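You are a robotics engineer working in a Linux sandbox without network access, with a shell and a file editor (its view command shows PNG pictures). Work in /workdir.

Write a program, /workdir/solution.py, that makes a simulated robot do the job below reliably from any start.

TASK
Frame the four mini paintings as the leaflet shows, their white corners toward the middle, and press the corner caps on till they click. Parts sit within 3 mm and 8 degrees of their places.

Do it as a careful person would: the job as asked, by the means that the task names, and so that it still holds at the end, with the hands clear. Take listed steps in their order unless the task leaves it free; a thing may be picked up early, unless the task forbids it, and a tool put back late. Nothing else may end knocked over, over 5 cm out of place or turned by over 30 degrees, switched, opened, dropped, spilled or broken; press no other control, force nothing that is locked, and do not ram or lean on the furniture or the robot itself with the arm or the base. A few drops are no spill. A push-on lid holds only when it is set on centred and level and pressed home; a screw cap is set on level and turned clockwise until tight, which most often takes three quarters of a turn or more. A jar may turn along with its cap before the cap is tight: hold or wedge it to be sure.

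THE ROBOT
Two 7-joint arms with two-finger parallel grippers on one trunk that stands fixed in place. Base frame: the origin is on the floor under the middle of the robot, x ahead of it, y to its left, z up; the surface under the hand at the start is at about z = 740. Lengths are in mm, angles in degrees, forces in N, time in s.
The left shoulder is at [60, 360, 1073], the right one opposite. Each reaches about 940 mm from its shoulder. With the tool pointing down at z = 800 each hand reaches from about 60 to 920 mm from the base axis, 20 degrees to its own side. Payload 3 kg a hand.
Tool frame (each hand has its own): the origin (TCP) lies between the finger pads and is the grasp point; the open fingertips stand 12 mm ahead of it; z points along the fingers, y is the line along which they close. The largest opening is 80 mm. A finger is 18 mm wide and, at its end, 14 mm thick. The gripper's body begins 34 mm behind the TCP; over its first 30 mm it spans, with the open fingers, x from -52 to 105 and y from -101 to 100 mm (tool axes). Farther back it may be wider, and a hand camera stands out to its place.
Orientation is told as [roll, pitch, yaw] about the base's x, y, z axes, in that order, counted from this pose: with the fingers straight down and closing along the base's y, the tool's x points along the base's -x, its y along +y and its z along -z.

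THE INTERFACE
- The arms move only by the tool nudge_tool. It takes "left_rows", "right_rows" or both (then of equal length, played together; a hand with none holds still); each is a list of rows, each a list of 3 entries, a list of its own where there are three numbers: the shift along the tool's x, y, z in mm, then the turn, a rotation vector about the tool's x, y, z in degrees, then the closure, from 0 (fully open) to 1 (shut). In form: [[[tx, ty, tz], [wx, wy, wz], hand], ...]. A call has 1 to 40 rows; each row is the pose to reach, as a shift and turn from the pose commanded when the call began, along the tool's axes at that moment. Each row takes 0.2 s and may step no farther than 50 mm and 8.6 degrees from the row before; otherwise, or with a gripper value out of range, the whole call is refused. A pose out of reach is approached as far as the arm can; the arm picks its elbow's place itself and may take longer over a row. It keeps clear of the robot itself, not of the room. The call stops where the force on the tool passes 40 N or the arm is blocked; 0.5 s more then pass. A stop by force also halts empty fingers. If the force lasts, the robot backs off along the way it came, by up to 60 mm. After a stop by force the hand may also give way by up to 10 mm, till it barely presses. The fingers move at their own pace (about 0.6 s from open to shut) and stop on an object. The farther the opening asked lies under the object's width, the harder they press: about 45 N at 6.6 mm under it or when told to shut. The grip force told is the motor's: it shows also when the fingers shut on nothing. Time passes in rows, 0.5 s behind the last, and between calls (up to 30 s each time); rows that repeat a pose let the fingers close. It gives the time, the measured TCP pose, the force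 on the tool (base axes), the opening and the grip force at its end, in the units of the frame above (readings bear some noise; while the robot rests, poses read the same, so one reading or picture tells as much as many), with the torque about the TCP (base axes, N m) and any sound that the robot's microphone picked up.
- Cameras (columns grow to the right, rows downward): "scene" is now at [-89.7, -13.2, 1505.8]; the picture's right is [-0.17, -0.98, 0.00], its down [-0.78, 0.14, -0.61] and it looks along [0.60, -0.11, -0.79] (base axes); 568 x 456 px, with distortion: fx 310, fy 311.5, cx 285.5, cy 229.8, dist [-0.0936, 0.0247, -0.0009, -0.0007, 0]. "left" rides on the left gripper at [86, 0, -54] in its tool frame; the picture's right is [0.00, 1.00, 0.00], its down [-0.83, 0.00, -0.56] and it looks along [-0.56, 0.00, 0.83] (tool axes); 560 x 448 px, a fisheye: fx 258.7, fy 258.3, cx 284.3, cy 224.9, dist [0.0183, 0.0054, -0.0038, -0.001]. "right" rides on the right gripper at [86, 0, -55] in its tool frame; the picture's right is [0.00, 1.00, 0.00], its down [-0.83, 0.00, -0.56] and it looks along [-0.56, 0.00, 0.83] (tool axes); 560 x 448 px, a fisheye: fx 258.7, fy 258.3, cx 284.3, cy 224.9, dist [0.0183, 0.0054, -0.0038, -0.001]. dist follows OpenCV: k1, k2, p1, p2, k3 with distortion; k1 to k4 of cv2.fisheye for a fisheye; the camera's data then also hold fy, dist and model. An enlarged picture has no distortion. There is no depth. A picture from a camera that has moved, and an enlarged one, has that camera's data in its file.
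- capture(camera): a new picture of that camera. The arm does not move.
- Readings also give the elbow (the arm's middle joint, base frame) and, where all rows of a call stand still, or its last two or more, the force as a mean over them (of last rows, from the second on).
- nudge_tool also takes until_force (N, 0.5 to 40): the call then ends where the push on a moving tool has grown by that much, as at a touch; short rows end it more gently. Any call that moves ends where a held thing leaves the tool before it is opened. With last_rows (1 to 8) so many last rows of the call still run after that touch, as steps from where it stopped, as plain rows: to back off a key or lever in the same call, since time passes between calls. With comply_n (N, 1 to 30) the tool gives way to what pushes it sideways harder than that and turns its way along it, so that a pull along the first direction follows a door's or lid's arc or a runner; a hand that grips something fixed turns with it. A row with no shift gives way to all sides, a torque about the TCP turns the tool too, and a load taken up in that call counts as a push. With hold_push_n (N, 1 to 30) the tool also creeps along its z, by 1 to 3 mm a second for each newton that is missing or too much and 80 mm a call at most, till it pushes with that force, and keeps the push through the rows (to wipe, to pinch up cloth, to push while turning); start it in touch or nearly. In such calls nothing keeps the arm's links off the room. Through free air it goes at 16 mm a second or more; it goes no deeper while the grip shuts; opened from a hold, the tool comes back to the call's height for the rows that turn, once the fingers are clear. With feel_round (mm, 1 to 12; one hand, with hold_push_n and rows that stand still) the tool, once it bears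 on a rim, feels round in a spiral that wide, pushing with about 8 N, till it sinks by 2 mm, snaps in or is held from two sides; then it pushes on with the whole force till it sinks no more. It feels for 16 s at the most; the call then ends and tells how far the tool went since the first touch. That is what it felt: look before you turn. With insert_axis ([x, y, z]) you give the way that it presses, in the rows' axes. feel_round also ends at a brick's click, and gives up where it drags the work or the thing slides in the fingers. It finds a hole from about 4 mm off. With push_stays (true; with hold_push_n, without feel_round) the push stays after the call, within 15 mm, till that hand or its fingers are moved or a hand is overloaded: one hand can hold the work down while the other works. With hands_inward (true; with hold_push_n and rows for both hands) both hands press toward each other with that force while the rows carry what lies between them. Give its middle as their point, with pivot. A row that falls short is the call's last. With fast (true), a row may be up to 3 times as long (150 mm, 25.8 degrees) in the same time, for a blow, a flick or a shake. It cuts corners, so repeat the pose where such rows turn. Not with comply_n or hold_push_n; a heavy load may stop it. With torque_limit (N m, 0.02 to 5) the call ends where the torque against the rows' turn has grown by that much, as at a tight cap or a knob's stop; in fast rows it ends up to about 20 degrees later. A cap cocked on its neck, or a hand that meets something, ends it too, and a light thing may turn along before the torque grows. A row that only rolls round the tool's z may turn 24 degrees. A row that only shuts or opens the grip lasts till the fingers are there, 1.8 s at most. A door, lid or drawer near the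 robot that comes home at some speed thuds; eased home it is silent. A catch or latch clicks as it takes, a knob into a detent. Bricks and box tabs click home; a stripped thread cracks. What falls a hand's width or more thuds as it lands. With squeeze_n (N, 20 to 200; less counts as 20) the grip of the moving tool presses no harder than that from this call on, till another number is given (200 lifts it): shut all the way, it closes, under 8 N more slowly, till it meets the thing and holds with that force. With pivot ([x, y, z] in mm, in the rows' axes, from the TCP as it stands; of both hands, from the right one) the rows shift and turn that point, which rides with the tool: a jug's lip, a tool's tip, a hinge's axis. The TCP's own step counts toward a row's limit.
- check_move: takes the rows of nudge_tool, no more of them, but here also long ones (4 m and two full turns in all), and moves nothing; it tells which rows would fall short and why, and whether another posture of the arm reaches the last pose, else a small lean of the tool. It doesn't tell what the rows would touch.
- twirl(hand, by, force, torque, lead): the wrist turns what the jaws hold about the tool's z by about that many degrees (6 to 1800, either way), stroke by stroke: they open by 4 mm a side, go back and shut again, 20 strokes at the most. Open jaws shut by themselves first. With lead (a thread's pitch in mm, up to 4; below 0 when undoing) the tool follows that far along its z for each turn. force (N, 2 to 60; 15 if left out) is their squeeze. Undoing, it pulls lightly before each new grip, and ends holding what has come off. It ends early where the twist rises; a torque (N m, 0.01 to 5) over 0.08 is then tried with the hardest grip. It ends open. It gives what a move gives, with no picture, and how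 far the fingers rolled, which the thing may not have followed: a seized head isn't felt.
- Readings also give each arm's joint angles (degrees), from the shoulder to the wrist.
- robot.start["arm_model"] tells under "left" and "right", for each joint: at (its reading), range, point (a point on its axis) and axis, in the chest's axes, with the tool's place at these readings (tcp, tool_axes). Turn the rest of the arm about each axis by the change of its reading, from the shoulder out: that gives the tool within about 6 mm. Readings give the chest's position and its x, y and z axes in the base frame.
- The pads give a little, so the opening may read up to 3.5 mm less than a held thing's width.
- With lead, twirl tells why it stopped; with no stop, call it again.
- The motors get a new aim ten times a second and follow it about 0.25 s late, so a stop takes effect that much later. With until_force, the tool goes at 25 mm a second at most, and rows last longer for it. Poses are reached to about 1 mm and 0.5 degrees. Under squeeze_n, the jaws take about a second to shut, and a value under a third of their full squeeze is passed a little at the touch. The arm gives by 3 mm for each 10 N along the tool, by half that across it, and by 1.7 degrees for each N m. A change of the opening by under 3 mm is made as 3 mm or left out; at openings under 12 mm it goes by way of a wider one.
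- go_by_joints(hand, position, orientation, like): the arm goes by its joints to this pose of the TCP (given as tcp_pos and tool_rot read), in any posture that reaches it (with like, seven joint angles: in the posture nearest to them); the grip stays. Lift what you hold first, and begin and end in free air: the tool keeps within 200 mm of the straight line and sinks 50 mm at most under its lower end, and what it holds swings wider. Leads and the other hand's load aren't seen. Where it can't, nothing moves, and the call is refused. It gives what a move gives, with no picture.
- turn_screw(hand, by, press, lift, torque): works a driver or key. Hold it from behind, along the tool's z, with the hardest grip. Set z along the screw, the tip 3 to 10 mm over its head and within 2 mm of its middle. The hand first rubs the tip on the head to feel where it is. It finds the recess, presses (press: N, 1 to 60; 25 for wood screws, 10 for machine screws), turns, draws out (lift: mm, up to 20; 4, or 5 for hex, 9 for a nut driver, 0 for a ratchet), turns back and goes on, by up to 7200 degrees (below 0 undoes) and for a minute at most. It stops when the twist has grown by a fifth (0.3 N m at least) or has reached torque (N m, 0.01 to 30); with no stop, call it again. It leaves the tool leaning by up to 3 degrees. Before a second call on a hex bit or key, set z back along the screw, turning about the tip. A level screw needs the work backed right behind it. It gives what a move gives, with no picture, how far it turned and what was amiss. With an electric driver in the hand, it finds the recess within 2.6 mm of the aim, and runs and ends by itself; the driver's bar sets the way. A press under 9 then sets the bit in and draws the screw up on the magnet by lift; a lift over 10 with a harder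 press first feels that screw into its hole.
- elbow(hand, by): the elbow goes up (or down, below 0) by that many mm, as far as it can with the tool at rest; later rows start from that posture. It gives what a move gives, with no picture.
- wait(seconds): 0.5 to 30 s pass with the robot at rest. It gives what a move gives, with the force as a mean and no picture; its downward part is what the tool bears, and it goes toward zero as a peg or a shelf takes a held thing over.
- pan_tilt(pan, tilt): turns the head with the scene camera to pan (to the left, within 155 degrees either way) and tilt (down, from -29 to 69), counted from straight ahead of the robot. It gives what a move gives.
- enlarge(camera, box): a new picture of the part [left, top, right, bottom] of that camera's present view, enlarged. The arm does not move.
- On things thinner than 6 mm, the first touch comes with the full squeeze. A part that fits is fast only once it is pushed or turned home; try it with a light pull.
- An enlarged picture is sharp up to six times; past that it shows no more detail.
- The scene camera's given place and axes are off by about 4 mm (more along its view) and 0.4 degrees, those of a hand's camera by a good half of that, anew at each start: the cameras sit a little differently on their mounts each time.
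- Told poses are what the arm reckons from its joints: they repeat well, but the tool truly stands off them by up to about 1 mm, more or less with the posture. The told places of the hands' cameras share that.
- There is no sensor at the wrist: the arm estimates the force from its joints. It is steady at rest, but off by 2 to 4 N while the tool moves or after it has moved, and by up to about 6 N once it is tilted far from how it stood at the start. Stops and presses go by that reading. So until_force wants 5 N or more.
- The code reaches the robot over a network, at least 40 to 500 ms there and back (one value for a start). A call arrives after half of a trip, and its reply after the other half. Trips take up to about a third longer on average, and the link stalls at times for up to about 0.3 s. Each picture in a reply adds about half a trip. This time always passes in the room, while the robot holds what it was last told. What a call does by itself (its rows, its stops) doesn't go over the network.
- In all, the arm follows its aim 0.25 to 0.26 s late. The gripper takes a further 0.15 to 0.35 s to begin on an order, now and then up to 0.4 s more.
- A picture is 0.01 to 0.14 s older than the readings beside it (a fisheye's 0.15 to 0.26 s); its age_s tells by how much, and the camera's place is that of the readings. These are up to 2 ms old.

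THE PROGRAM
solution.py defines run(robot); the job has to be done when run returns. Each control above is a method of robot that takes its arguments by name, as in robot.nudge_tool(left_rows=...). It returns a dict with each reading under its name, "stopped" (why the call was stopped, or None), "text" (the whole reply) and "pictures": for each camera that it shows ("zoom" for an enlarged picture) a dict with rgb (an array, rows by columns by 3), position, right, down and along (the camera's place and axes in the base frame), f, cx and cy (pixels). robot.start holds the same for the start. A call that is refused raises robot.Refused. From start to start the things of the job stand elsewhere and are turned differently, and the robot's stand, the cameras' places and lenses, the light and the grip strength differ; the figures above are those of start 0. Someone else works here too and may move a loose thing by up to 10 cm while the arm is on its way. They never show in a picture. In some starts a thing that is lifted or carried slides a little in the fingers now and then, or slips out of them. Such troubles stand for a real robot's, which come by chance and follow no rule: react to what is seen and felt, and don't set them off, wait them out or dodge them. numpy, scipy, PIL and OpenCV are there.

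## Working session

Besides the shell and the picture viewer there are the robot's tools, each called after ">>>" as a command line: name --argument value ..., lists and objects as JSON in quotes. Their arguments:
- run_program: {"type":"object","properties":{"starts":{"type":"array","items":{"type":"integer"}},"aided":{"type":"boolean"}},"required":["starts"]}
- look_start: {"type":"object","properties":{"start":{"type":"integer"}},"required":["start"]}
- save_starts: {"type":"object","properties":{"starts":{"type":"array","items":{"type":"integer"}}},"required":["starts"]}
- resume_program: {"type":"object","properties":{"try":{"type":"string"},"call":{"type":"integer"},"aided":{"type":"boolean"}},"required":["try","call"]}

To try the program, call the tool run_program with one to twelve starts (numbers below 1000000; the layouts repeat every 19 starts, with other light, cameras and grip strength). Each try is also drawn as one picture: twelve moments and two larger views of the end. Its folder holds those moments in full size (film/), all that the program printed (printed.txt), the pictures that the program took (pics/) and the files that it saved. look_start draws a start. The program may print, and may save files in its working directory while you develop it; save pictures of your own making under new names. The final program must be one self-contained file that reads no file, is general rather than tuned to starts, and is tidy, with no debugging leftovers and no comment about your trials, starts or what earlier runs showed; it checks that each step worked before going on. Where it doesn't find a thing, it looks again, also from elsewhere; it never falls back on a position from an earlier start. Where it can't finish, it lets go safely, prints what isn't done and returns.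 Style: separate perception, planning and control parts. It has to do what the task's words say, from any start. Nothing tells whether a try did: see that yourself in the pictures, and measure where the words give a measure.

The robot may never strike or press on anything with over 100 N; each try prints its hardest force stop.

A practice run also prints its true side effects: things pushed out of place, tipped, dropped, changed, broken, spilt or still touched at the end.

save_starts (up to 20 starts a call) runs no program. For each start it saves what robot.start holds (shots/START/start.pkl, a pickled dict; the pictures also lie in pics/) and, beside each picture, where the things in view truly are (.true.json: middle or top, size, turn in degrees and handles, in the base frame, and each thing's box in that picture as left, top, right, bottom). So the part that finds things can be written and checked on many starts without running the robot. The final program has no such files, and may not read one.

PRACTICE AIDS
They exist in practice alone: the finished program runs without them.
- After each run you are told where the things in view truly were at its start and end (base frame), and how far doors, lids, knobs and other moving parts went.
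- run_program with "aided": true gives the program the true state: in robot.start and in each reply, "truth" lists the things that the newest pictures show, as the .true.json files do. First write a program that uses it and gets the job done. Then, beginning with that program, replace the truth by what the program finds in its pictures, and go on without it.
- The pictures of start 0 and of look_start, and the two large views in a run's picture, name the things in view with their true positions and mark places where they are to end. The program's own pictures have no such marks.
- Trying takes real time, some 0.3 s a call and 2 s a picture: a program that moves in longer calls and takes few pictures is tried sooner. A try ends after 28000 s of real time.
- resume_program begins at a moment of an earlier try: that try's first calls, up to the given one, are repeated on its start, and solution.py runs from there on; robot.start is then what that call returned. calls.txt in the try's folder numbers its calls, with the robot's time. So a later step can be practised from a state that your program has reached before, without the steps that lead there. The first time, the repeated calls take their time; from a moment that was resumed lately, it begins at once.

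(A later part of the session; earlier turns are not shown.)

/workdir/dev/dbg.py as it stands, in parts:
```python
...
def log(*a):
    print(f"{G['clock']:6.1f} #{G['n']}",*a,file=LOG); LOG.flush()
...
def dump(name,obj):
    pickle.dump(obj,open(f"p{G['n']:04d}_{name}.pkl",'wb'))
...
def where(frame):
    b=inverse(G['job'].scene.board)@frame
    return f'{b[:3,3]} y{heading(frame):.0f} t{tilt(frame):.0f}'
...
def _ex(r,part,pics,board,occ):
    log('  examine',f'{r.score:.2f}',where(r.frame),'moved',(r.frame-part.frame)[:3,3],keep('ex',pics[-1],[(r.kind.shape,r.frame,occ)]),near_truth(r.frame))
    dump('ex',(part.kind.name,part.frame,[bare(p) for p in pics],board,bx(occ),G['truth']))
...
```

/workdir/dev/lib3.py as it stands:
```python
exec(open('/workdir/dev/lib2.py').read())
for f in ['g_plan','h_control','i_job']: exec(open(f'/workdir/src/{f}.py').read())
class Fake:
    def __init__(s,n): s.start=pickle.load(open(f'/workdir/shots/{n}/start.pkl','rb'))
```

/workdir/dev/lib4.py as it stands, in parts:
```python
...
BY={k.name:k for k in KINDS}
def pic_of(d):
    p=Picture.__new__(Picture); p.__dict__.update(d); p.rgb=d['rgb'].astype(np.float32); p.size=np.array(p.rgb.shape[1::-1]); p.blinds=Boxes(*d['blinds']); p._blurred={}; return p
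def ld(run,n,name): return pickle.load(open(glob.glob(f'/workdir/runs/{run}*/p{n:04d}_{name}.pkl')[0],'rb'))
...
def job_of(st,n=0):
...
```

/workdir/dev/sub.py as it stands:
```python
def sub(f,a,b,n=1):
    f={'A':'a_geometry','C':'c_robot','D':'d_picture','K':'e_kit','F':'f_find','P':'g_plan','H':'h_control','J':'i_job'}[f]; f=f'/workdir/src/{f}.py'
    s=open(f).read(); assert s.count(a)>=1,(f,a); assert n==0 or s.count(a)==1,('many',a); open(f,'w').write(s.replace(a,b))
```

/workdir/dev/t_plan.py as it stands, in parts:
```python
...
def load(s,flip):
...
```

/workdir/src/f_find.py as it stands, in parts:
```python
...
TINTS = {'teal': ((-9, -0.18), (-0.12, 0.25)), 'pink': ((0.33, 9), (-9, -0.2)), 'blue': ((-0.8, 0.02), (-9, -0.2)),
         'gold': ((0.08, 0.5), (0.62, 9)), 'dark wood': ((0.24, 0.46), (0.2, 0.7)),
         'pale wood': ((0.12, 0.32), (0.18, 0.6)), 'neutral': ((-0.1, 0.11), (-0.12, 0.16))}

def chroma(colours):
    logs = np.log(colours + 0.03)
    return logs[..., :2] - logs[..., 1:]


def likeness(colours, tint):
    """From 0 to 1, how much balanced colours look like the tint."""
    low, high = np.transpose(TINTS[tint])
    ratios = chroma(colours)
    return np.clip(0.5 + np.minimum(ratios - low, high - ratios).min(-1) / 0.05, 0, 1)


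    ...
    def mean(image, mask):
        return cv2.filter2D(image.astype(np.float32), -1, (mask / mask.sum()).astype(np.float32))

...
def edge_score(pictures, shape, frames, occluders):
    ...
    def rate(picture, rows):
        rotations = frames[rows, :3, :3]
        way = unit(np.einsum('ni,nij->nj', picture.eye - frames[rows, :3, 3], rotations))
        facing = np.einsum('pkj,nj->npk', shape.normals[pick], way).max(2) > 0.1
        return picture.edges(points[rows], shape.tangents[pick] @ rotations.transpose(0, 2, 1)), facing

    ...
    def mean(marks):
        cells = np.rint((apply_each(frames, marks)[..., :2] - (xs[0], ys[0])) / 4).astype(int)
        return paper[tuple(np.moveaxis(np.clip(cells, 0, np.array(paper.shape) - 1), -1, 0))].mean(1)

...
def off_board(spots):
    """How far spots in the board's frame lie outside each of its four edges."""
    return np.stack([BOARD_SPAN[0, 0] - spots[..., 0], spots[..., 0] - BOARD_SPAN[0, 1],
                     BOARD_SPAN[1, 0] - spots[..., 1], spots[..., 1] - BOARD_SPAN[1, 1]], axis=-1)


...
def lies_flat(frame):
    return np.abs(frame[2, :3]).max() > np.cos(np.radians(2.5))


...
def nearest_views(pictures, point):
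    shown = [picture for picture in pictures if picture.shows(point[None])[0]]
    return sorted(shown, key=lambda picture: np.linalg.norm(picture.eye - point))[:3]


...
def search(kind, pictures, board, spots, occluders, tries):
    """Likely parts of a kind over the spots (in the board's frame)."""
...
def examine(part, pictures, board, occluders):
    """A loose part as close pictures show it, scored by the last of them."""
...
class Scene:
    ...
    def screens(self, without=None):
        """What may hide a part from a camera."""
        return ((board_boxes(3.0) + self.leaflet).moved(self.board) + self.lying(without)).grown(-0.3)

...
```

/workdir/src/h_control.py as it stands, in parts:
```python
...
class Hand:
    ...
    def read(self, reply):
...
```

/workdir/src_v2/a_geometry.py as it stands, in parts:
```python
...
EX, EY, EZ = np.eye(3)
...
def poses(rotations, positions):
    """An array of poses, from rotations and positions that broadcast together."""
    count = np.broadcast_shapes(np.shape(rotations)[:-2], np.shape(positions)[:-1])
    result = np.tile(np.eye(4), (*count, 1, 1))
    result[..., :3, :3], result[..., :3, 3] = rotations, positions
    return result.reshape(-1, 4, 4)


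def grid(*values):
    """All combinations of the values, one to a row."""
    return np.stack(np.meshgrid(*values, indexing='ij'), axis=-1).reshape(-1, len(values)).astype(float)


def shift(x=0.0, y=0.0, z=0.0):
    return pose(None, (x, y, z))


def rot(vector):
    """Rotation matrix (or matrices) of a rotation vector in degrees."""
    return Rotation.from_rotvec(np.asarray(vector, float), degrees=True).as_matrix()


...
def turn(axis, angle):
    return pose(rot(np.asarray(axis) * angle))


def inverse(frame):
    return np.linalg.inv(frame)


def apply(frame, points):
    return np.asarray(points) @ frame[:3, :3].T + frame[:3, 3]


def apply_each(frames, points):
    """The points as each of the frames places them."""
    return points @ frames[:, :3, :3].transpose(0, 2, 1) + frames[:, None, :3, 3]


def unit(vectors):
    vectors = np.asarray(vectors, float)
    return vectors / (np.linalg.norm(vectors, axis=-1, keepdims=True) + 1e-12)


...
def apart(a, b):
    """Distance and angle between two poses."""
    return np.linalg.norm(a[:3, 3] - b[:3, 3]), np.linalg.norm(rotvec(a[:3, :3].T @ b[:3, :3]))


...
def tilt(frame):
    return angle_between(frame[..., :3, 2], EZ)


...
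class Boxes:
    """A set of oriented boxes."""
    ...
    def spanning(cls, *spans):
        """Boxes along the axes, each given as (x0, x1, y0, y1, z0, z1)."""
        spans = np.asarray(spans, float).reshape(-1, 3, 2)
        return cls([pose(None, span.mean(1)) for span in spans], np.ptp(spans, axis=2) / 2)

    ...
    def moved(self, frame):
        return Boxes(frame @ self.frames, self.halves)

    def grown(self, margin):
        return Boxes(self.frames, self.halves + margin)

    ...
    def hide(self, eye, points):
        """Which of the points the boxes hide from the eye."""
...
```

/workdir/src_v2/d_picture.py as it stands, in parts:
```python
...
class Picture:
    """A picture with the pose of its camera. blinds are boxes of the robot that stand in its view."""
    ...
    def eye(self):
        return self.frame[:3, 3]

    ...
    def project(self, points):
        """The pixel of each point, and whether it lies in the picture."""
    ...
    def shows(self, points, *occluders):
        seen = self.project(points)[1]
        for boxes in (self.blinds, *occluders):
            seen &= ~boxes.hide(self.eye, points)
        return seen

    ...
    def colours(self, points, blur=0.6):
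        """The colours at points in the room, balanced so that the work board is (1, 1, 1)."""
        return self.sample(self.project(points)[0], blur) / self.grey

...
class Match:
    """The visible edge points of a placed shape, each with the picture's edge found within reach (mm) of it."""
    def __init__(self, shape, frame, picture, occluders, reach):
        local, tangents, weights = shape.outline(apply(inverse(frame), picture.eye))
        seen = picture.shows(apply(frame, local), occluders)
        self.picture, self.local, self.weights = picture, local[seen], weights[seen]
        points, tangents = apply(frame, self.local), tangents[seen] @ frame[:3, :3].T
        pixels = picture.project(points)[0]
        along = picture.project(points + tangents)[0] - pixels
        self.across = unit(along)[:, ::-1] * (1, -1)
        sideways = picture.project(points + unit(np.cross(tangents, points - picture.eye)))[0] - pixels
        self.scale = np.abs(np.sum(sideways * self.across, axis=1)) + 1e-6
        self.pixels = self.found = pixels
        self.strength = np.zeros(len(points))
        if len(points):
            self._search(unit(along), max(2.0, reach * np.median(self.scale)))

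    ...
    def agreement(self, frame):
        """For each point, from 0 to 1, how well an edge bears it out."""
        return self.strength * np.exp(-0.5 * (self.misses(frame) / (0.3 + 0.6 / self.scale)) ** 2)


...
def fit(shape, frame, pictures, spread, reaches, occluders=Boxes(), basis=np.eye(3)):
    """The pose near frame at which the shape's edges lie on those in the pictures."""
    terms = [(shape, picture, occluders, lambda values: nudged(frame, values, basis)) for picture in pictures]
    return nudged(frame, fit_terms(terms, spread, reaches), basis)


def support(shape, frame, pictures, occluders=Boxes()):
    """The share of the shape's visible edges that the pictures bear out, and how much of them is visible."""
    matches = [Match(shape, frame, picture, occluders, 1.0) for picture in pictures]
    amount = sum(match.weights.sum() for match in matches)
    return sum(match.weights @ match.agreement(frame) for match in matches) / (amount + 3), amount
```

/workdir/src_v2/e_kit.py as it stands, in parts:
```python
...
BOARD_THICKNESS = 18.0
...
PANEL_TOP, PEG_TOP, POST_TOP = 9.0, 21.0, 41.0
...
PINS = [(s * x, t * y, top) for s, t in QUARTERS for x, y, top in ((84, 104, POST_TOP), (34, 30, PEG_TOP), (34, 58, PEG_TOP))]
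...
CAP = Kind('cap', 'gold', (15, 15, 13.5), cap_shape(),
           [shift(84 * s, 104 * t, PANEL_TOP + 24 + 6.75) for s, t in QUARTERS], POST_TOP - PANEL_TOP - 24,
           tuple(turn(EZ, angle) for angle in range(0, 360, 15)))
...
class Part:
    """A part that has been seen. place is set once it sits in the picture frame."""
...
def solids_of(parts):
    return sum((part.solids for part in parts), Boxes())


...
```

```bash
cd /workdir && cat > /tmp/st.py <<'E'
import re,glob,collections,numpy as np
S=collections.defaultdict(list)
for f in sorted(glob.glob('/workdir/runs/0*/log.txt')):
    if not any(k in f for k in('008','009','014')): continue
    kind=None
    for l in open(f):
        m=re.search(r'FETCH (.*?) \[',l)
        if m: kind=m.group(1)
        m=re.search(r'examine (\S+) .* true (.*?) d\[(.*?)\]',l)
        if m:
            d=np.linalg.norm([float(x) for x in m.group(3).split()])
            S[kind.split()[-1] if 'gold' not in kind else 'gold',d<4.5].append(float(m.group(1)))
for k in sorted(S): print(k,len(S[k]),np.percentile(S[k],[0,5,25,50,95,100]).round(2))
E
python3 /tmp/st.py; ls runs
```

```text
('cap', np.False_) 2 [0.01 0.01 0.01 0.01 0.01 0.01]
('cap', np.True_) 96 [0.34 0.62 0.77 0.82 0.88 0.89]
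('gold', np.False_) 22 [0.03 0.08 0.17 0.29 0.48 0.5 ]
('gold', np.True_) 18 [0.23 0.23 0.59 0.74 0.86 0.87]
('painting', np.False_) 28 [0.06 0.07 0.1  0.17 0.27 0.28]
('painting', np.True_) 56 [0.6  0.67 0.77 0.81 0.85 0.86]
('rail', np.False_) 3 [0.03 0.04 0.06 0.08 0.08 0.08]
('rail', np.True_) 91 [0.66 0.73 0.81 0.85 0.88 0.9 ]
('spacer', np.True_) 84 [0.63 0.74 0.8  0.84 0.92 0.94]
002_start0
003_start0
004_start0
004_start1
004_start2
004_start3
004_start4
004_start5
004_start6
004_start7
004_start8
004_start9
005_start10
005_start11
005_start12
005_start13
005_start14
005_start15
005_start16
005_start17
005_start18
006_start17
006_start23
006_start36
006_start4
007_start1
007_start14
007_start6
008_start17
009_start10
009_start14
009_start3
009_start8
010_start0
010_start14
011_start8
012_start8
013_start3
014_start46
014_start51
014_start52
014_start53
```

```bash
cd /workdir && cat > /tmp/g1.py <<'E'
exec(open('/workdir/dev/lib4.py').read())
np.set_printoptions(precision=2,suppress=True,linewidth=200)
k=BY['gold painting']
pics,st,spots=ld('014_start46',293,'find'); pics=[pic_of(p) for p in pics]
B=st['board']; F=B@shift(15.2,190.1,8)@turn(EZ,-90)
tiles=[]
for p in pics:
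    uv,ok=p.project(F[:3,3])
    if not ok: continue
    print(round(np.linalg.norm(p.eye-F[:3,3])),p.grey)
    c=p.colours(apply(F,grid([-25,0,25],[-15,0,15],[8])))
    print(np.hstack([c,chroma(c)]).T)
    u,v=uv.astype(int); im=cv2.getRectSubPix(p.rgb,(160,160),(float(u),float(v)))
    tiles.append(cv2.resize(im,(320,320))[...,::-1])
cv2.imwrite('/workdir/v/a.png',np.hstack(tiles))
p=pics[0]
for name,pt in (('table',(-230,200,-18)),('table',(200,300,-18)),('table',(0,420,-18)),('jig',(98,100,7.4)),('panel',(0,0,9))):
    print(name,[p.colours(apply(B,pt)) for p in pics if p.shows(apply(B,[pt]))[0]])
E
python3 /tmp/g1.py
```

```text
343 [85.94 88.39 89.5 ]
[[1.84 1.36 1.76 1.79 1.42 1.57 1.37 1.11 1.7 ]
 [1.55 1.03 1.33 1.39 1.04 1.17 1.   0.81 1.58]
 [0.91 0.4  0.48 0.56 0.27 0.38 0.21 0.22 1.33]
 [0.17 0.27 0.27 0.25 0.3  0.29 0.3  0.31 0.07]
 [0.52 0.91 0.98 0.88 1.27 1.07 1.45 1.2  0.17]]
340 [85.94 88.39 89.5 ]
[[1.58 1.21 1.53 1.55 1.28 1.37 1.21 1.02 1.49]
 [1.31 0.94 1.16 1.19 0.95 1.01 0.85 0.76 1.37]
 [0.81 0.43 0.47 0.47 0.3  0.36 0.2  0.26 1.18]
 [0.19 0.24 0.27 0.26 0.29 0.3  0.34 0.28 0.09]
 [0.47 0.75 0.88 0.89 1.08 0.98 1.33 0.99 0.15]]
393 [85.94 88.39 89.5 ]
[[1.87 1.43 1.81 1.86 1.57 1.71 1.55 1.21 1.68]
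 [1.53 1.07 1.35 1.42 1.15 1.27 1.14 0.89 1.51]
 [0.8  0.33 0.4  0.53 0.26 0.38 0.25 0.24 1.22]
 [0.2  0.29 0.29 0.26 0.31 0.29 0.31 0.31 0.1 ]
 [0.63 1.1  1.17 0.95 1.39 1.15 1.41 1.23 0.2 ]]
440 [85.94 88.39 89.5 ]
[[1.53 1.09 1.33 1.54 1.34 1.32 1.34 1.01 1.32]
 [1.2  0.81 0.98 1.19 0.99 0.99 0.99 0.74 1.15]
 [0.61 0.22 0.29 0.42 0.23 0.27 0.23 0.19 0.88]
 [0.23 0.28 0.3  0.25 0.3  0.28 0.29 0.3  0.13]
 [0.65 1.23 1.15 0.99 1.36 1.22 1.38 1.25 0.26]]
512 [80.5  80.77 82.5 ]
[[1.41 1.4  1.42 1.38 1.37 1.37 1.36 1.35 1.38]
 [1.37 1.36 1.37 1.33 1.32 1.35 1.31 1.32 1.32]
 [1.33 1.32 1.34 1.3  1.28 1.29 1.26 1.26 1.28]
 [0.03 0.03 0.03 0.03 0.03 0.02 0.03 0.02 0.04]
 [0.03 0.03 0.02 0.02 0.03 0.04 0.04 0.04 0.03]]
521 [80.5  80.77 82.5 ]
[[1.88 1.5  1.44 1.87 1.57 1.41 1.63 1.3  1.82]
 [1.57 1.13 1.24 1.45 1.16 1.17 1.26 1.   1.69]
 [0.99 0.49 0.88 0.64 0.43 0.75 0.57 0.51 1.47]
 [0.18 0.27 0.15 0.25 0.29 0.18 0.26 0.25 0.07]
 [0.45 0.8  0.33 0.79 0.95 0.43 0.76 0.64 0.14]]
670 [80.5  80.77 82.5 ]
[[1.73 1.75 1.93 1.95 1.69 1.54 1.71 1.37 2.01]
 [1.4  1.35 1.5  1.49 1.24 1.15 1.3  1.04 1.83]
 [0.8  0.6  0.64 0.63 0.42 0.46 0.55 0.49 1.55]
 [0.21 0.25 0.25 0.27 0.3  0.28 0.27 0.27 0.09]
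 [0.54 0.78 0.83 0.83 1.03 0.87 0.83 0.72 0.16]]
600 [80.5  80.77 82.5 ]
[[1.82 1.55 1.85 1.88 1.6  1.52 1.59 1.26 1.9 ]
 [1.51 1.17 1.43 1.45 1.19 1.13 1.2  0.95 1.74]
 [0.9  0.47 0.55 0.59 0.37 0.4  0.46 0.42 1.5 ]
 [0.18 0.27 0.25 0.25 0.29 0.29 0.28 0.28 0.08]
 [0.51 0.88 0.92 0.87 1.1  1.   0.93 0.77 0.15]]
table [array([1.66, 1.28, 0.85], dtype=float32), array([1.4 , 1.06, 0.69], dtype=float32), array([1.1 , 0.81, 0.43], dtype=float32), array([0.18, 0.13, 0.08], dtype=float32), array([1.96, 1.51, 0.91], dtype=float32), array([1.92, 1.4 , 0.82], dtype=float32)]
table [array([1.67, 1.36, 0.98], dtype=float32), array([1.49, 1.2 , 0.87], dtype=float32), array([1.65, 1.35, 0.94], dtype=float32), array([1.26, 1.02, 0.7 ], dtype=float32), array([1.62, 1.31, 0.94], dtype=float32)]
table [array([0.74, 0.54, 0.33], dtype=float32), array([0.62, 0.45, 0.27], dtype=float32), array([1.72, 1.32, 1.06], dtype=float32), array([1.39, 1.04, 0.78], dtype=float32), array([0.72, 0.57, 0.41], dtype=float32)]
jig [array([0.99, 0.74, 0.39], dtype=float32), array([1.17, 0.9 , 0.6 ], dtype=float32), array([1.36, 1.04, 0.72], dtype=float32), array([0.92, 0.69, 0.48], dtype=float32), array([1.46, 1.17, 0.89], dtype=float32)]
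panel [array([0.27, 0.27, 0.28], dtype=float32), array([0.2, 0.2, 0.2], dtype=float32), array([0.23, 0.22, 0.25], dtype=float32), array([0.18, 0.18, 0.2 ], dtype=float32), array([1.03, 0.98, 0.97], dtype=float32), array([0.44, 0.43, 0.43], dtype=float32), array([0.54, 0.52, 0.53], dtype=float32), array([0.44, 0.43, 0.44], dtype=float32)][ WARN:0@0.249] global loadsave.cpp:1063 imwrite_ Unsupported depth image for selected encoder is fallbacked to CV_8U.
```

View /workdir/v/a.png

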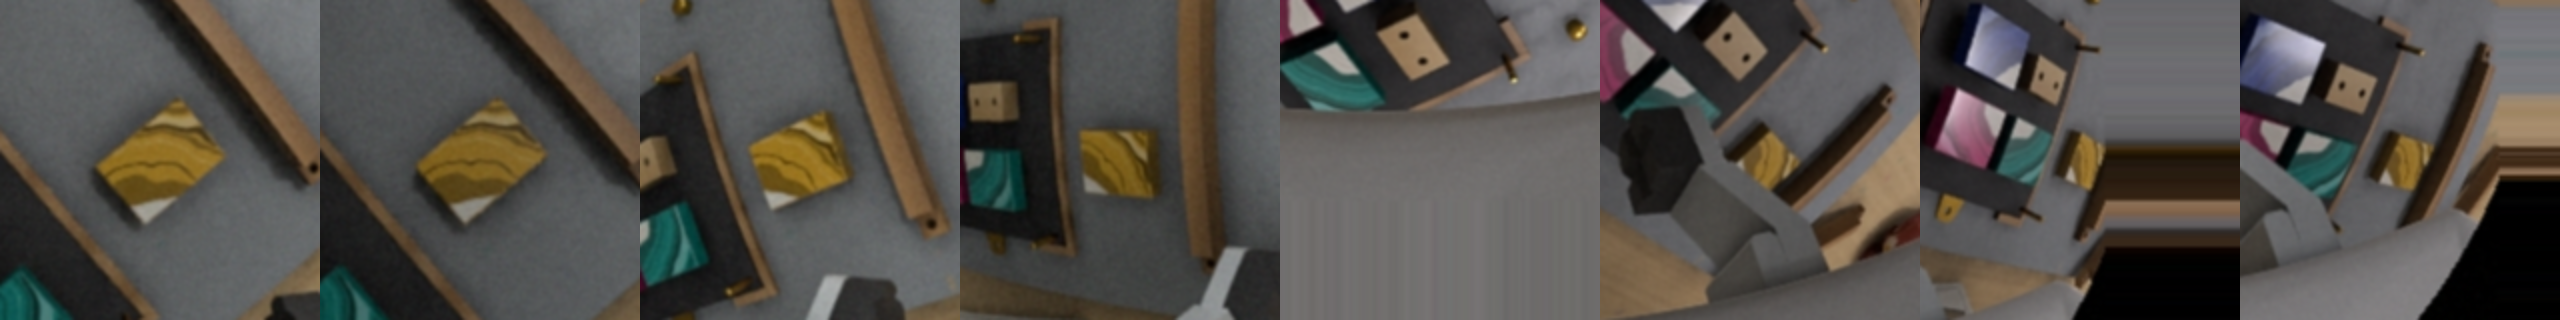

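```bash
cd /workdir && rm -rf src_v3 && cp -r src src_v3 && cat dev/sub.py && cat > /tmp/new.py <<'E'
WARM_TINTS = ('gold', 'pale wood', 'dark wood')
TRIMMINGS = Boxes.spanning(*[(*sorted((s * 93, s * 103)), -123, 123, 0, 8) for s in (-1, 1)],
                           *[(-103, 103, *sorted((s * 113, s * 123)), 0, 8) for s in (-1, 1)],
                           (93, 119, -16, 16, 0, PANEL_TOP), *[(x - 3.5, x + 3.5, y - 3.5, y + 3.5, PANEL_TOP, top) for x, y, top in PINS])


class Trace:
    """Where a picture shows a kind's tint that no known thing explains (1), and where it does not (-1).

    It is a chart of the board's plane round some spots; all its points are in the board's frame.
    """

    def __init__(self, kind, picture, board, known, spots):
        self.eye = apply(inverse(board), picture.eye)
        self.low, high = spots[:, :2].min(0) - 90, spots[:, :2].max(0) + 90
        self.cell = (high - self.low).max() / 260
        xs, ys = (np.arange(self.low[k], high[k], self.cell) for k in (0, 1))
        cells = grid(xs, ys, [0])
        points = apply(board, cells)
        values = picture.shows(points) * (2 * likeness(picture.colours(points), kind.tint) - 1)
        covered = solids_of(known).hide(picture.eye, points)
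        values[covered] = np.maximum(values[covered], -0.4)
        if kind.tint in WARM_TINTS:
            warm = solids_of([part for part in known if part.kind.tint in WARM_TINTS]).grown(1.5) + TRIMMINGS.moved(board)
            rows = np.nonzero(values > 0)[0]
            values[rows] *= ~warm.hide(picture.eye, points[rows]) & (off_board(cells[rows]).max(1) < -2)
        self.values = np.pad(cv2.GaussianBlur(values.reshape(len(xs), -1), (0, 0), 3 / self.cell), 1)

    def at(self, points):
        """The trace along the rays through points."""
        flat = self.eye[:2] + (points[..., :2] - self.eye[:2]) * (self.eye[2] / np.maximum(self.eye[2] - points[..., 2:], 1))
        cells = np.clip(np.rint((flat - self.low) / self.cell).astype(int) + 1, 0, np.array(self.values.shape) - 1)
        return self.values[cells[..., 0], cells[..., 1]]


def skin(kind):
    """Points spread over a part's faces, and their normals, each as long as the area that it stands for."""
    counts = np.clip(np.rint(kind.half / 6), 2, 12)
    points, normals = [], []
    for axis, side in itertools.product(range(3), (-1, 1)):
        face = grid(*[[side] if k == axis else (2 * np.arange(counts[k]) + 1) / counts[k] - 1 for k in range(3)])
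        points.append(face * kind.half)
        normals += [side * np.eye(3)[axis] * np.prod(kind.size) / kind.size[axis] / len(face)] * len(face)
    return np.vstack(points), np.array(normals)


def covering_poses(kind, traces, spots):
    """Poses over the spots, at any height and tilt, in which a part covers the traces best; found by a random search."""
    points, normals = skin(kind)
    random = np.random.default_rng(0)

    def rate(frames):
        placed = apply_each(frames, points)
        ways = [unit(np.einsum('ni,nij->nj', trace.eye - frames[:, :3, 3], frames[:, :3, :3])) for trace in traces]
        cover = sum(np.sum(trace.at(placed) * np.maximum(way @ normals.T, 0), axis=1) for trace, way in zip(traces, ways))
        return np.where(np.all(placed[..., 2] > -2 - BOARD_THICKNESS * (off_board(placed).max(-1) > 0), axis=1), cover, -np.inf)

    middles = (spots[:, None] + np.outer(np.arange(6, 60, 5), EZ)).reshape(-1, 3)
    seen = sum(trace.at(middles) for trace in traces)
    middles = random.choice(middles[seen >= seen.max() - 0.3 * abs(seen.max())], 6000)
    angles = random.normal(size=(len(middles), 3)) * (90, 12 if kind.slender else 30, 180)
    frames = poses(Rotation.from_euler('xyz', angles, degrees=True).as_matrix(), middles)
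    scores = rate(frames)
    levers = np.sqrt(kind.half @ kind.half - kind.half ** 2)
    for count, pace in ((1500, 8), (1000, 6), (600, 4), (300, 3), (200, 2), (100, 1.2)):
        best = np.argsort(-scores)[:count]
        frames, scores = frames[best], scores[best]
        for _ in range(18):
            steps = pace * random.normal(size=(count, 6)) * (random.random((count, 6)) < 0.5)
            tried = frames @ poses(rot(np.degrees(steps[:, 3:] / levers)), steps[:, :3])
            rated = rate(tried)
            frames[rated > scores], scores = tried[rated > scores], np.maximum(scores, rated)
    return frames[np.argsort(-scores)[:np.sum(scores > 0.1 * np.abs(normals).sum() / 6)]]
E
cat > /tmp/g2.py <<'E'
exec(open('/workdir/dev/lib4.py').read()); exec(open('/tmp/new.py').read())
np.set_printoptions(precision=1,suppress=True,linewidth=200)
k=BY['pink painting']
for n in (263,282,303):
    pics,st,spots=ld('014_start52',n,'find'); pics=[pic_of(p) for p in pics]
    sc=job_of(st).scene; t0=time.time()
    tr=[Trace(k,p,sc.board,sc.parts,spots) for p in pics]; t1=time.time()
    F=covering_poses(k,tr,spots); print(n,len(pics),len(F),t1-t0,time.time()-t1)
    for f in F[[0,1,2,5,10,30,60]]:
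        g=fit(k.shape,sc.board@f,nearest_views(pics,(sc.board@f)[:3,3]),(5,5,5,12,12,12),(6,4,2.5,1.5,1),sc.screens())
        print('  ',f[:3,3],round(tilt(f)),'->',g[:3,3],round(tilt(g)),round(support(k.shape,g,nearest_views(pics,g[:3,3]),sc.screens())[0],2))
E
OMP_NUM_THREADS=1 python3 /tmp/g2.py
```

```text
def sub(f,a,b,n=1):
    f={'A':'a_geometry','C':'c_robot','D':'d_picture','K':'e_kit','F':'f_find','P':'g_plan','H':'h_control','J':'i_job'}[f]; f=f'/workdir/src/{f}.py'
    s=open(f).read(); assert s.count(a)>=1,(f,a); assert n==0 or s.count(a)==1,('many',a); open(f,'w').write(s.replace(a,b))
263 8 100 0.5102972984313965 2.697002649307251
   [ 94.  111.7  25.7] 37 -> [545.2 230.9 784.3] 37 0.74
   [ 95.4 111.   24.3] 33 -> [545.2 230.9 784.3] 37 0.74
   [ 94.7 112.8  24.8] 38 -> [545.2 230.9 784.3] 37 0.74
   [ 93.2 112.3  24.8] 36 -> [545.2 230.9 784.3] 37 0.74
   [ 95.  113.   25.1] 143 -> [545.2 230.9 784.3] 143 0.74
   [ 95.  110.9  26.8] 35 -> [545.2 230.9 784.3] 37 0.74
   [ 95.3 108.6  22.6] 33 -> [545.2 230.9 784.3] 37 0.74
282 2 100 0.4640660285949707 0.7632780075073242
   [ 93.6 114.5  24.7] 39 -> [545.7 231.6 784.5] 37 0.67
   [ 93.2 114.7  24.8] 36 -> [545.7 231.6 784.5] 37 0.67
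   [ 94.2 113.3  25.9] 38 -> [545.7 231.6 784.5] 37 0.67
   [ 93.8 114.   24.1] 37 -> [545.7 231.6 784.5] 37 0.67
   [ 93.4 114.6  24. ] 37 -> [545.7 231.6 784.5] 37 0.67
   [ 94.3 113.2  27.6] 39 -> [545.7 231.6 784.5] 37 0.67
   [ 93.6 112.3  30.3] 44 -> [545.7 231.6 784.5] 37 0.67
303 2 100 0.3154408931732178 0.6888649463653564
   [ 88.8 114.7  19.9] 24 -> [540.1 232.9 775.8] 40 0.42
   [ 88.4 114.1  20.6] 24 -> [539.2 232.1 776.8] 42 0.46
   [ 89.3 113.5  20.6] 28 -> [545.2 232.  784. ] 37 0.69
   [ 90.  115.1  21.6] 27 -> [545.2 231.9 784.1] 37 0.69
   [ 91.7 113.9  22.8] 146 -> [545.2 231.9 784.1] 143 0.69
   [ 87.3 114.4  20.3] 23 -> [542.3 231.1 781.1] 27 0.44
   [ 93.1 113.2  26.5] 41 -> [545.2 231.9 784.1] 37 0.69
```

```bash
cd /workdir && cat > /tmp/g3.py <<'E'
exec(open('/workdir/dev/lib4.py').read())
import collections
np.set_printoptions(precision=2,suppress=True,linewidth=200)
def sides(kind,frame,pics,occ):
    ms=[Match(kind.shape,frame,p,occ,1.0) for p in pics]
    ag=np.concatenate([m.agreement(frame) for m in ms]); w=np.concatenate([m.weights for m in ms]); L=np.vstack([m.local for m in ms])
    out=[]
    for ax in (0,1):
        for s in (-1,1):
            if ax==0: sel=s*L[:,0]>kind.half[0]-0.3
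            else: sel=s*L[:,1]>kind.half[1]-0.3
            out.append((ag[sel].sum()+0.6*2)/(sel.sum()+2))
    return np.array([w@ag/(w.sum()+3),*out])
R=collections.defaultdict(list)
files=sorted(glob.glob('/workdir/runs/009*/p*_ex.pkl')+glob.glob('/workdir/runs/014*/p*_ex.pkl'))[int(sys.argv[1])::2]
for f in files:
    name,fr,pics,board,occ,truth=pickle.load(open(f,'rb')); k=BY[name]
    if k is CAP: continue
    pics=[pic_of(p) for p in pics]; occ=Boxes(*occ)
    T=[t for t in truth if NAMES.get(t['name']) is k]
    if not T or min(np.linalg.norm(fr[:3,3]-t['centre']) for t in T)>5: continue
    def st(frame):
        spread = (3, 3, 1.5, 0.3, 0.3, 8) if lies_flat(frame) else (3, 3, 3, 5, 5, 6)
        return fit(k.shape,frame,pics,spread,(4,2,1,0.5),occ)
    F=examine(Part(k,fr),pics,board,occ).frame
    if min(np.linalg.norm(F[:3,3]-t['centre']) for t in T)>5: continue
    key=name.split()[-1]
    R[key,'true'].append((sides(k,F,pics[-1:],occ),f))
    for d in (shift(x=12),shift(x=-18.5),shift(x=30))+(() if k.slender else (shift(y=12),shift(y=-9))):
        G=st(F@d)
        if apart(G,F)[0]>4: R[key,'false'].append((sides(k,G,pics[-1:],occ),f))
pickle.dump(dict(R),open(f'/tmp/sides{sys.argv[1]}.pkl','wb'))
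E
export OMP_NUM_THREADS=1; python3 /tmp/g3.py 0 & python3 /tmp/g3.py 1; wait
cat > /tmp/g4.py <<'E'
import pickle,numpy as np
np.set_printoptions(precision=2,suppress=True,linewidth=200)
A,B=[pickle.load(open(f'/tmp/sides{i}.pkl','rb')) for i in (0,1)]
for k in sorted(A):
    S=np.array([s for s,_ in A[k]+B[k]]); P=[0,2,10,50,90,98,100]
    print(k,len(S),'all',np.percentile(S[:,0],P),'minside',np.percentile(S[:,1:].min(1),P),'ends',np.percentile(S[:,1:3].mean(1),P))
    c=S[:,0]*np.minimum(1,0.5+np.minimum(S[:,1:3].mean(1),S[:,3:5].mean(1))); print('      comb',np.percentile(c,P))
    c=S[:,0]*np.minimum(1,0.55+S[:,1:].min(1)); print('      comb2',np.percentile(c,P))
E
python3 /tmp/g4.py
```

```text
('painting', 'false') 315 all [0.2  0.23 0.27 0.4  0.48 0.53 0.57] minside [0.03 0.04 0.05 0.07 0.16 0.24 0.41] ends [0.05 0.05 0.07 0.32 0.6  0.65 0.7 ]
      comb [0.11 0.13 0.16 0.25 0.38 0.47 0.57]
      comb2 [0.12 0.14 0.16 0.25 0.32 0.38 0.54]
('painting', 'true') 63 all [0.6  0.63 0.7  0.8  0.85 0.86 0.87] minside [0.34 0.43 0.58 0.7  0.78 0.81 0.84] ends [0.53 0.59 0.69 0.8  0.85 0.89 0.9 ]
      comb [0.6  0.63 0.7  0.8  0.85 0.86 0.87]
      comb2 [0.6  0.61 0.7  0.8  0.85 0.86 0.87]
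('rail', 'false') 243 all [0.42 0.46 0.5  0.59 0.7  0.76 0.77] minside [0.07 0.08 0.15 0.24 0.6  0.6  0.6 ] ends [0.14 0.15 0.24 0.42 0.6  0.74 0.75]
      comb [0.29 0.34 0.4  0.54 0.68 0.75 0.77]
      comb2 [0.27 0.3  0.36 0.48 0.68 0.75 0.77]
('rail', 'true') 81 all [0.66 0.68 0.75 0.84 0.88 0.89 0.9 ] minside [0.41 0.45 0.58 0.6  0.79 0.82 0.85] ends [0.6  0.64 0.65 0.72 0.83 0.86 0.88]
      comb [0.66 0.68 0.75 0.84 0.88 0.89 0.9 ]
      comb2 [0.64 0.68 0.75 0.84 0.88 0.89 0.9 ]
('spacer', 'false') 372 all [0.12 0.16 0.2  0.28 0.38 0.46 0.68] minside [0.03 0.04 0.05 0.08 0.13 0.22 0.37] ends [0.05 0.06 0.08 0.25 0.49 0.54 0.63]
      comb [0.07 0.1  0.12 0.18 0.3  0.35 0.68]
      comb2 [0.08 0.1  0.13 0.18 0.25 0.33 0.46]
('spacer', 'true') 75 all [0.63 0.67 0.75 0.83 0.89 0.93 0.94] minside [0.36 0.4  0.6  0.74 0.84 0.91 0.94] ends [0.61 0.65 0.72 0.82 0.88 0.94 0.94]
      comb [0.63 0.67 0.75 0.83 0.89 0.93 0.94]
      comb2 [0.62 0.64 0.74 0.83 0.89 0.93 0.94]
```

```bash
cd /workdir && cat > /tmp/g5.py <<'E'
exec(open('/workdir/dev/lib4.py').read())
lens=Fake(0).start['pictures']['left']; out=[]
for f in sorted(glob.glob('/workdir/runs/009*/p*_ex.pkl')+glob.glob('/workdir/runs/014*/p*_ex.pkl')):
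    name,fr,pics,board,occ,truth=pickle.load(open(f,'rb')); k=BY[name]
    if not k.slender: continue
    p=pic_of(pics[-1]); w=Picture(lens,p.frame,p.blinds)
    # the zoom's frame is the camera's
    r=[]
    for q in (p,w):
        L=Match(k.shape,fr,q,Boxes(*occ),1.0).local
        r.append(int((np.abs(L[:,0])>k.half[0]-0.3).sum())); r.append(int((np.abs(L[:,0])>k.half[0]-19).sum()))
    out.append((len(pics),*r))
print(out)
E
python3 /tmp/g5.py
```

```text
[(1, 12, 42, 12, 42), (2, 6, 32, 6, 36), (1, 19, 54, 19, 54), (2, 19, 54, 19, 54), (1, 8, 48, 8, 48), (2, 4, 26, 8, 48), (1, 8, 51, 8, 51), (2, 4, 31, 8, 48), (1, 12, 49, 12, 49), (2, 6, 32, 6, 32), (1, 12, 49, 12, 49), (2, 6, 32, 6, 32), (1, 8, 48, 8, 48), (2, 4, 26, 8, 48), (1, 8, 48, 8, 48), (2, 4, 24, 8, 48), (1, 14, 45, 14, 45), (2, 19, 47, 19, 47), (1, 12, 48, 12, 48), (2, 6, 38, 6, 42), (1, 6, 32, 6, 32), (2, 6, 32, 6, 32), (1, 12, 49, 12, 49), (1, 6, 32, 6, 32), (2, 6, 32, 6, 32), (1, 12, 49, 12, 49), (1, 12, 55, 12, 55), (2, 6, 38, 6, 38), (1, 12, 49, 12, 49), (2, 6, 32, 6, 32), (1, 6, 32, 6, 32), (2, 6, 32, 6, 32), (1, 12, 44, 12, 44), (1, 12, 51, 12, 51), (2, 6, 32, 6, 36), (1, 8, 48, 8, 48), (2, 4, 28, 8, 48), (1, 8, 48, 8, 48), (2, 4, 26, 8, 48), (1, 12, 44, 12, 44), (2, 6, 32, 6, 36), (1, 12, 48, 12, 48), (2, 6, 32, 6, 36), (1, 8, 48, 8, 48), (2, 4, 35, 8, 48), (1, 3, 23, 3, 23), (1, 3, 17, 3, 17), (1, 3, 17, 3, 17), (1, 3, 17, 3, 17), (1, 3, 17, 3, 17), (1, 3, 17, 3, 17), (1, 3, 17, 3, 17), (1, 3, 17, 3, 17), (1, 3, 17, 3, 17), (1, 3, 17, 3, 17), (1, 3, 17, 3, 17), (1, 3, 17, 3, 17), (1, 3, 17, 3, 17), (1, 12, 49, 12, 49), (2, 6, 32, 6, 32), (1, 12, 48, 12, 48), (2, 6, 32, 6, 42), (1, 8, 48, 8, 48), (2, 4, 31, 8, 48), (1, 14, 72, 14, 72), (2, 10, 68, 14, 72), (1, 6, 34, 6, 34), (2, 0, 11, 3, 22), (1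, 12, 42, 12, 42), (2, 6, 32, 6, 36), (1, 12, 48, 12, 48), (2, 6, 32, 6, 36), (1, 8, 48, 8, 48), (2, 4, 24, 8, 48), (1, 19, 54, 19, 54), (2, 19, 54, 19, 54), (1, 12, 42, 12, 42), (2, 6, 32, 6, 36), (1, 12, 48, 12, 48), (2, 6, 32, 6, 42), (1, 20, 60, 20, 60), (2, 20, 60, 20, 60), (1, 8, 48, 8, 48), (2, 4, 24, 8, 48)]
```

```bash
cd /workdir && python3 - <<'E'
exec(open('dev/sub.py').read())
sub('D', """        self.picture, self.local, self.weights = picture, local[seen], weights[seen]
        points, tangents = apply(frame, self.local), tangents[seen] @ frame[:3, :3].T
""", """        self.picture, self.local, self.tangents, self.weights = picture, local[seen], tangents[seen], weights[seen]
        points, tangents = apply(frame, self.local), self.tangents @ frame[:3, :3].T
""")
s=open('/tmp/g3.py').read()
s=s.replace("""            if ax==0: sel=s*L[:,0]>kind.half[0]-0.3
            else: sel=s*L[:,1]>kind.half[1]-0.3
""","""            sel=(s*L[:,ax]>0.75*kind.half[ax])&(np.abs(np.vstack([m.tangents for m in ms])[:,ax])<0.7)
""").replace("if k is CAP: continue","if not k.slender: continue")
open('/tmp/g3.py','w').write(s)
E
export OMP_NUM_THREADS=1; python3 /tmp/g3.py 0 & python3 /tmp/g3.py 1; wait; python3 /tmp/g4.py; python3 - <<'E'
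import pickle,numpy as np
np.set_printoptions(precision=2,suppress=True,linewidth=200)
A,B=[pickle.load(open(f'/tmp/sides{i}.pkl','rb')) for i in (0,1)]
L=A['rail','false']+B['rail','false']
for s,f in sorted(L,key=lambda e:-e[0][0]*min(1,0.55+e[0][1:].min()))[:40:2]: print(s,f[14:])
print()
L=A['rail','true']+B['rail','true']
for s,f in sorted(L,key=lambda e:e[0][1:].min())[:8]: print(s,f[14:])
E
```

```text
('rail', 'false') 243 all [0.42 0.46 0.5  0.59 0.7  0.76 0.77] minside [0.05 0.09 0.1  0.16 0.35 0.6  0.6 ] ends [0.08 0.11 0.16 0.35 0.48 0.6  0.65]
      comb [0.27 0.3  0.36 0.48 0.63 0.75 0.77]
      comb2 [0.28 0.31 0.34 0.42 0.55 0.75 0.77]
('rail', 'true') 81 all [0.66 0.68 0.75 0.84 0.88 0.89 0.9 ] minside [0.41 0.45 0.6  0.6  0.8  0.83 0.85] ends [0.55 0.62 0.69 0.73 0.85 0.88 0.91]
      comb [0.66 0.68 0.75 0.84 0.88 0.89 0.9 ]
      comb2 [0.64 0.68 0.75 0.84 0.88 0.89 0.9 ]
[0.77 0.56 0.6  0.88 0.8 ] 009_start14/p0295_ex.pkl
[0.76 0.6  0.6  0.81 0.8 ] 014_start53/p0304_ex.pkl
[0.76 0.69 0.6  0.86 0.76] 014_start46/p0463_ex.pkl
[0.75 0.68 0.6  0.85 0.75] 009_start8/p0264_ex.pkl
[0.72 0.6  0.6  0.75 0.77] 009_start10/p0275_ex.pkl
[0.71 0.57 0.6  0.85 0.74] 014_start51/p0254_ex.pkl
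[0.67 0.6  0.6  0.61 0.83] 009_start3/p0299_ex.pkl
[0.69 0.6  0.33 0.81 0.91] 009_start3/p0395_ex.pkl
[0.73 0.24 0.6  0.79 0.83] 009_start14/p0404_ex.pkl
[0.65 0.33 0.6  0.84 0.82] 009_start14/p0404_ex.pkl
[0.71 0.24 0.6  0.6  0.77] 009_start8/p0387_ex.pkl
[0.59 0.6  0.38 0.69 0.81] 009_start3/p0335_ex.pkl
[0.59 0.6  0.37 0.6  0.87] 009_start3/p0273_ex.pkl
[0.69 0.24 0.6  0.6  0.76] 009_start8/p0405_ex.pkl
[0.68 0.25 0.6  0.6  0.75] 009_start8/p0357_ex.pkl
[0.69 0.24 0.6  0.6  0.75] 009_start8/p0351_ex.pkl
[0.68 0.25 0.6  0.64 0.85] 009_start3/p0368_ex.pkl
[0.68 0.6  0.24 0.78 0.87] 014_start53/p0275_ex.pkl
[0.68 0.24 0.6  0.6  0.75] 009_start8/p0393_ex.pkl
[0.68 0.24 0.6  0.6  0.75] 009_start8/p0381_ex.pkl

[0.8  0.86 0.89 0.41 0.95] 014_start46/p0547_ex.pkl
[0.66 0.6  0.87 0.85 0.43] 014_start51/p0281_ex.pkl
[0.66 0.73 0.72 0.89 0.46] 009_start8/p0318_ex.pkl
[0.82 0.9  0.91 0.49 0.95] 014_start46/p0550_ex.pkl
[0.72 0.6  0.5  0.9  0.67] 014_start53/p0301_ex.pkl
[0.76 0.81 0.82 0.93 0.56] 009_start14/p0443_ex.pkl
[0.76 0.82 0.56 0.91 0.62] 009_start14/p0446_ex.pkl
[0.7  0.6  0.79 0.85 0.56] 014_start53/p0364_ex.pkl
```

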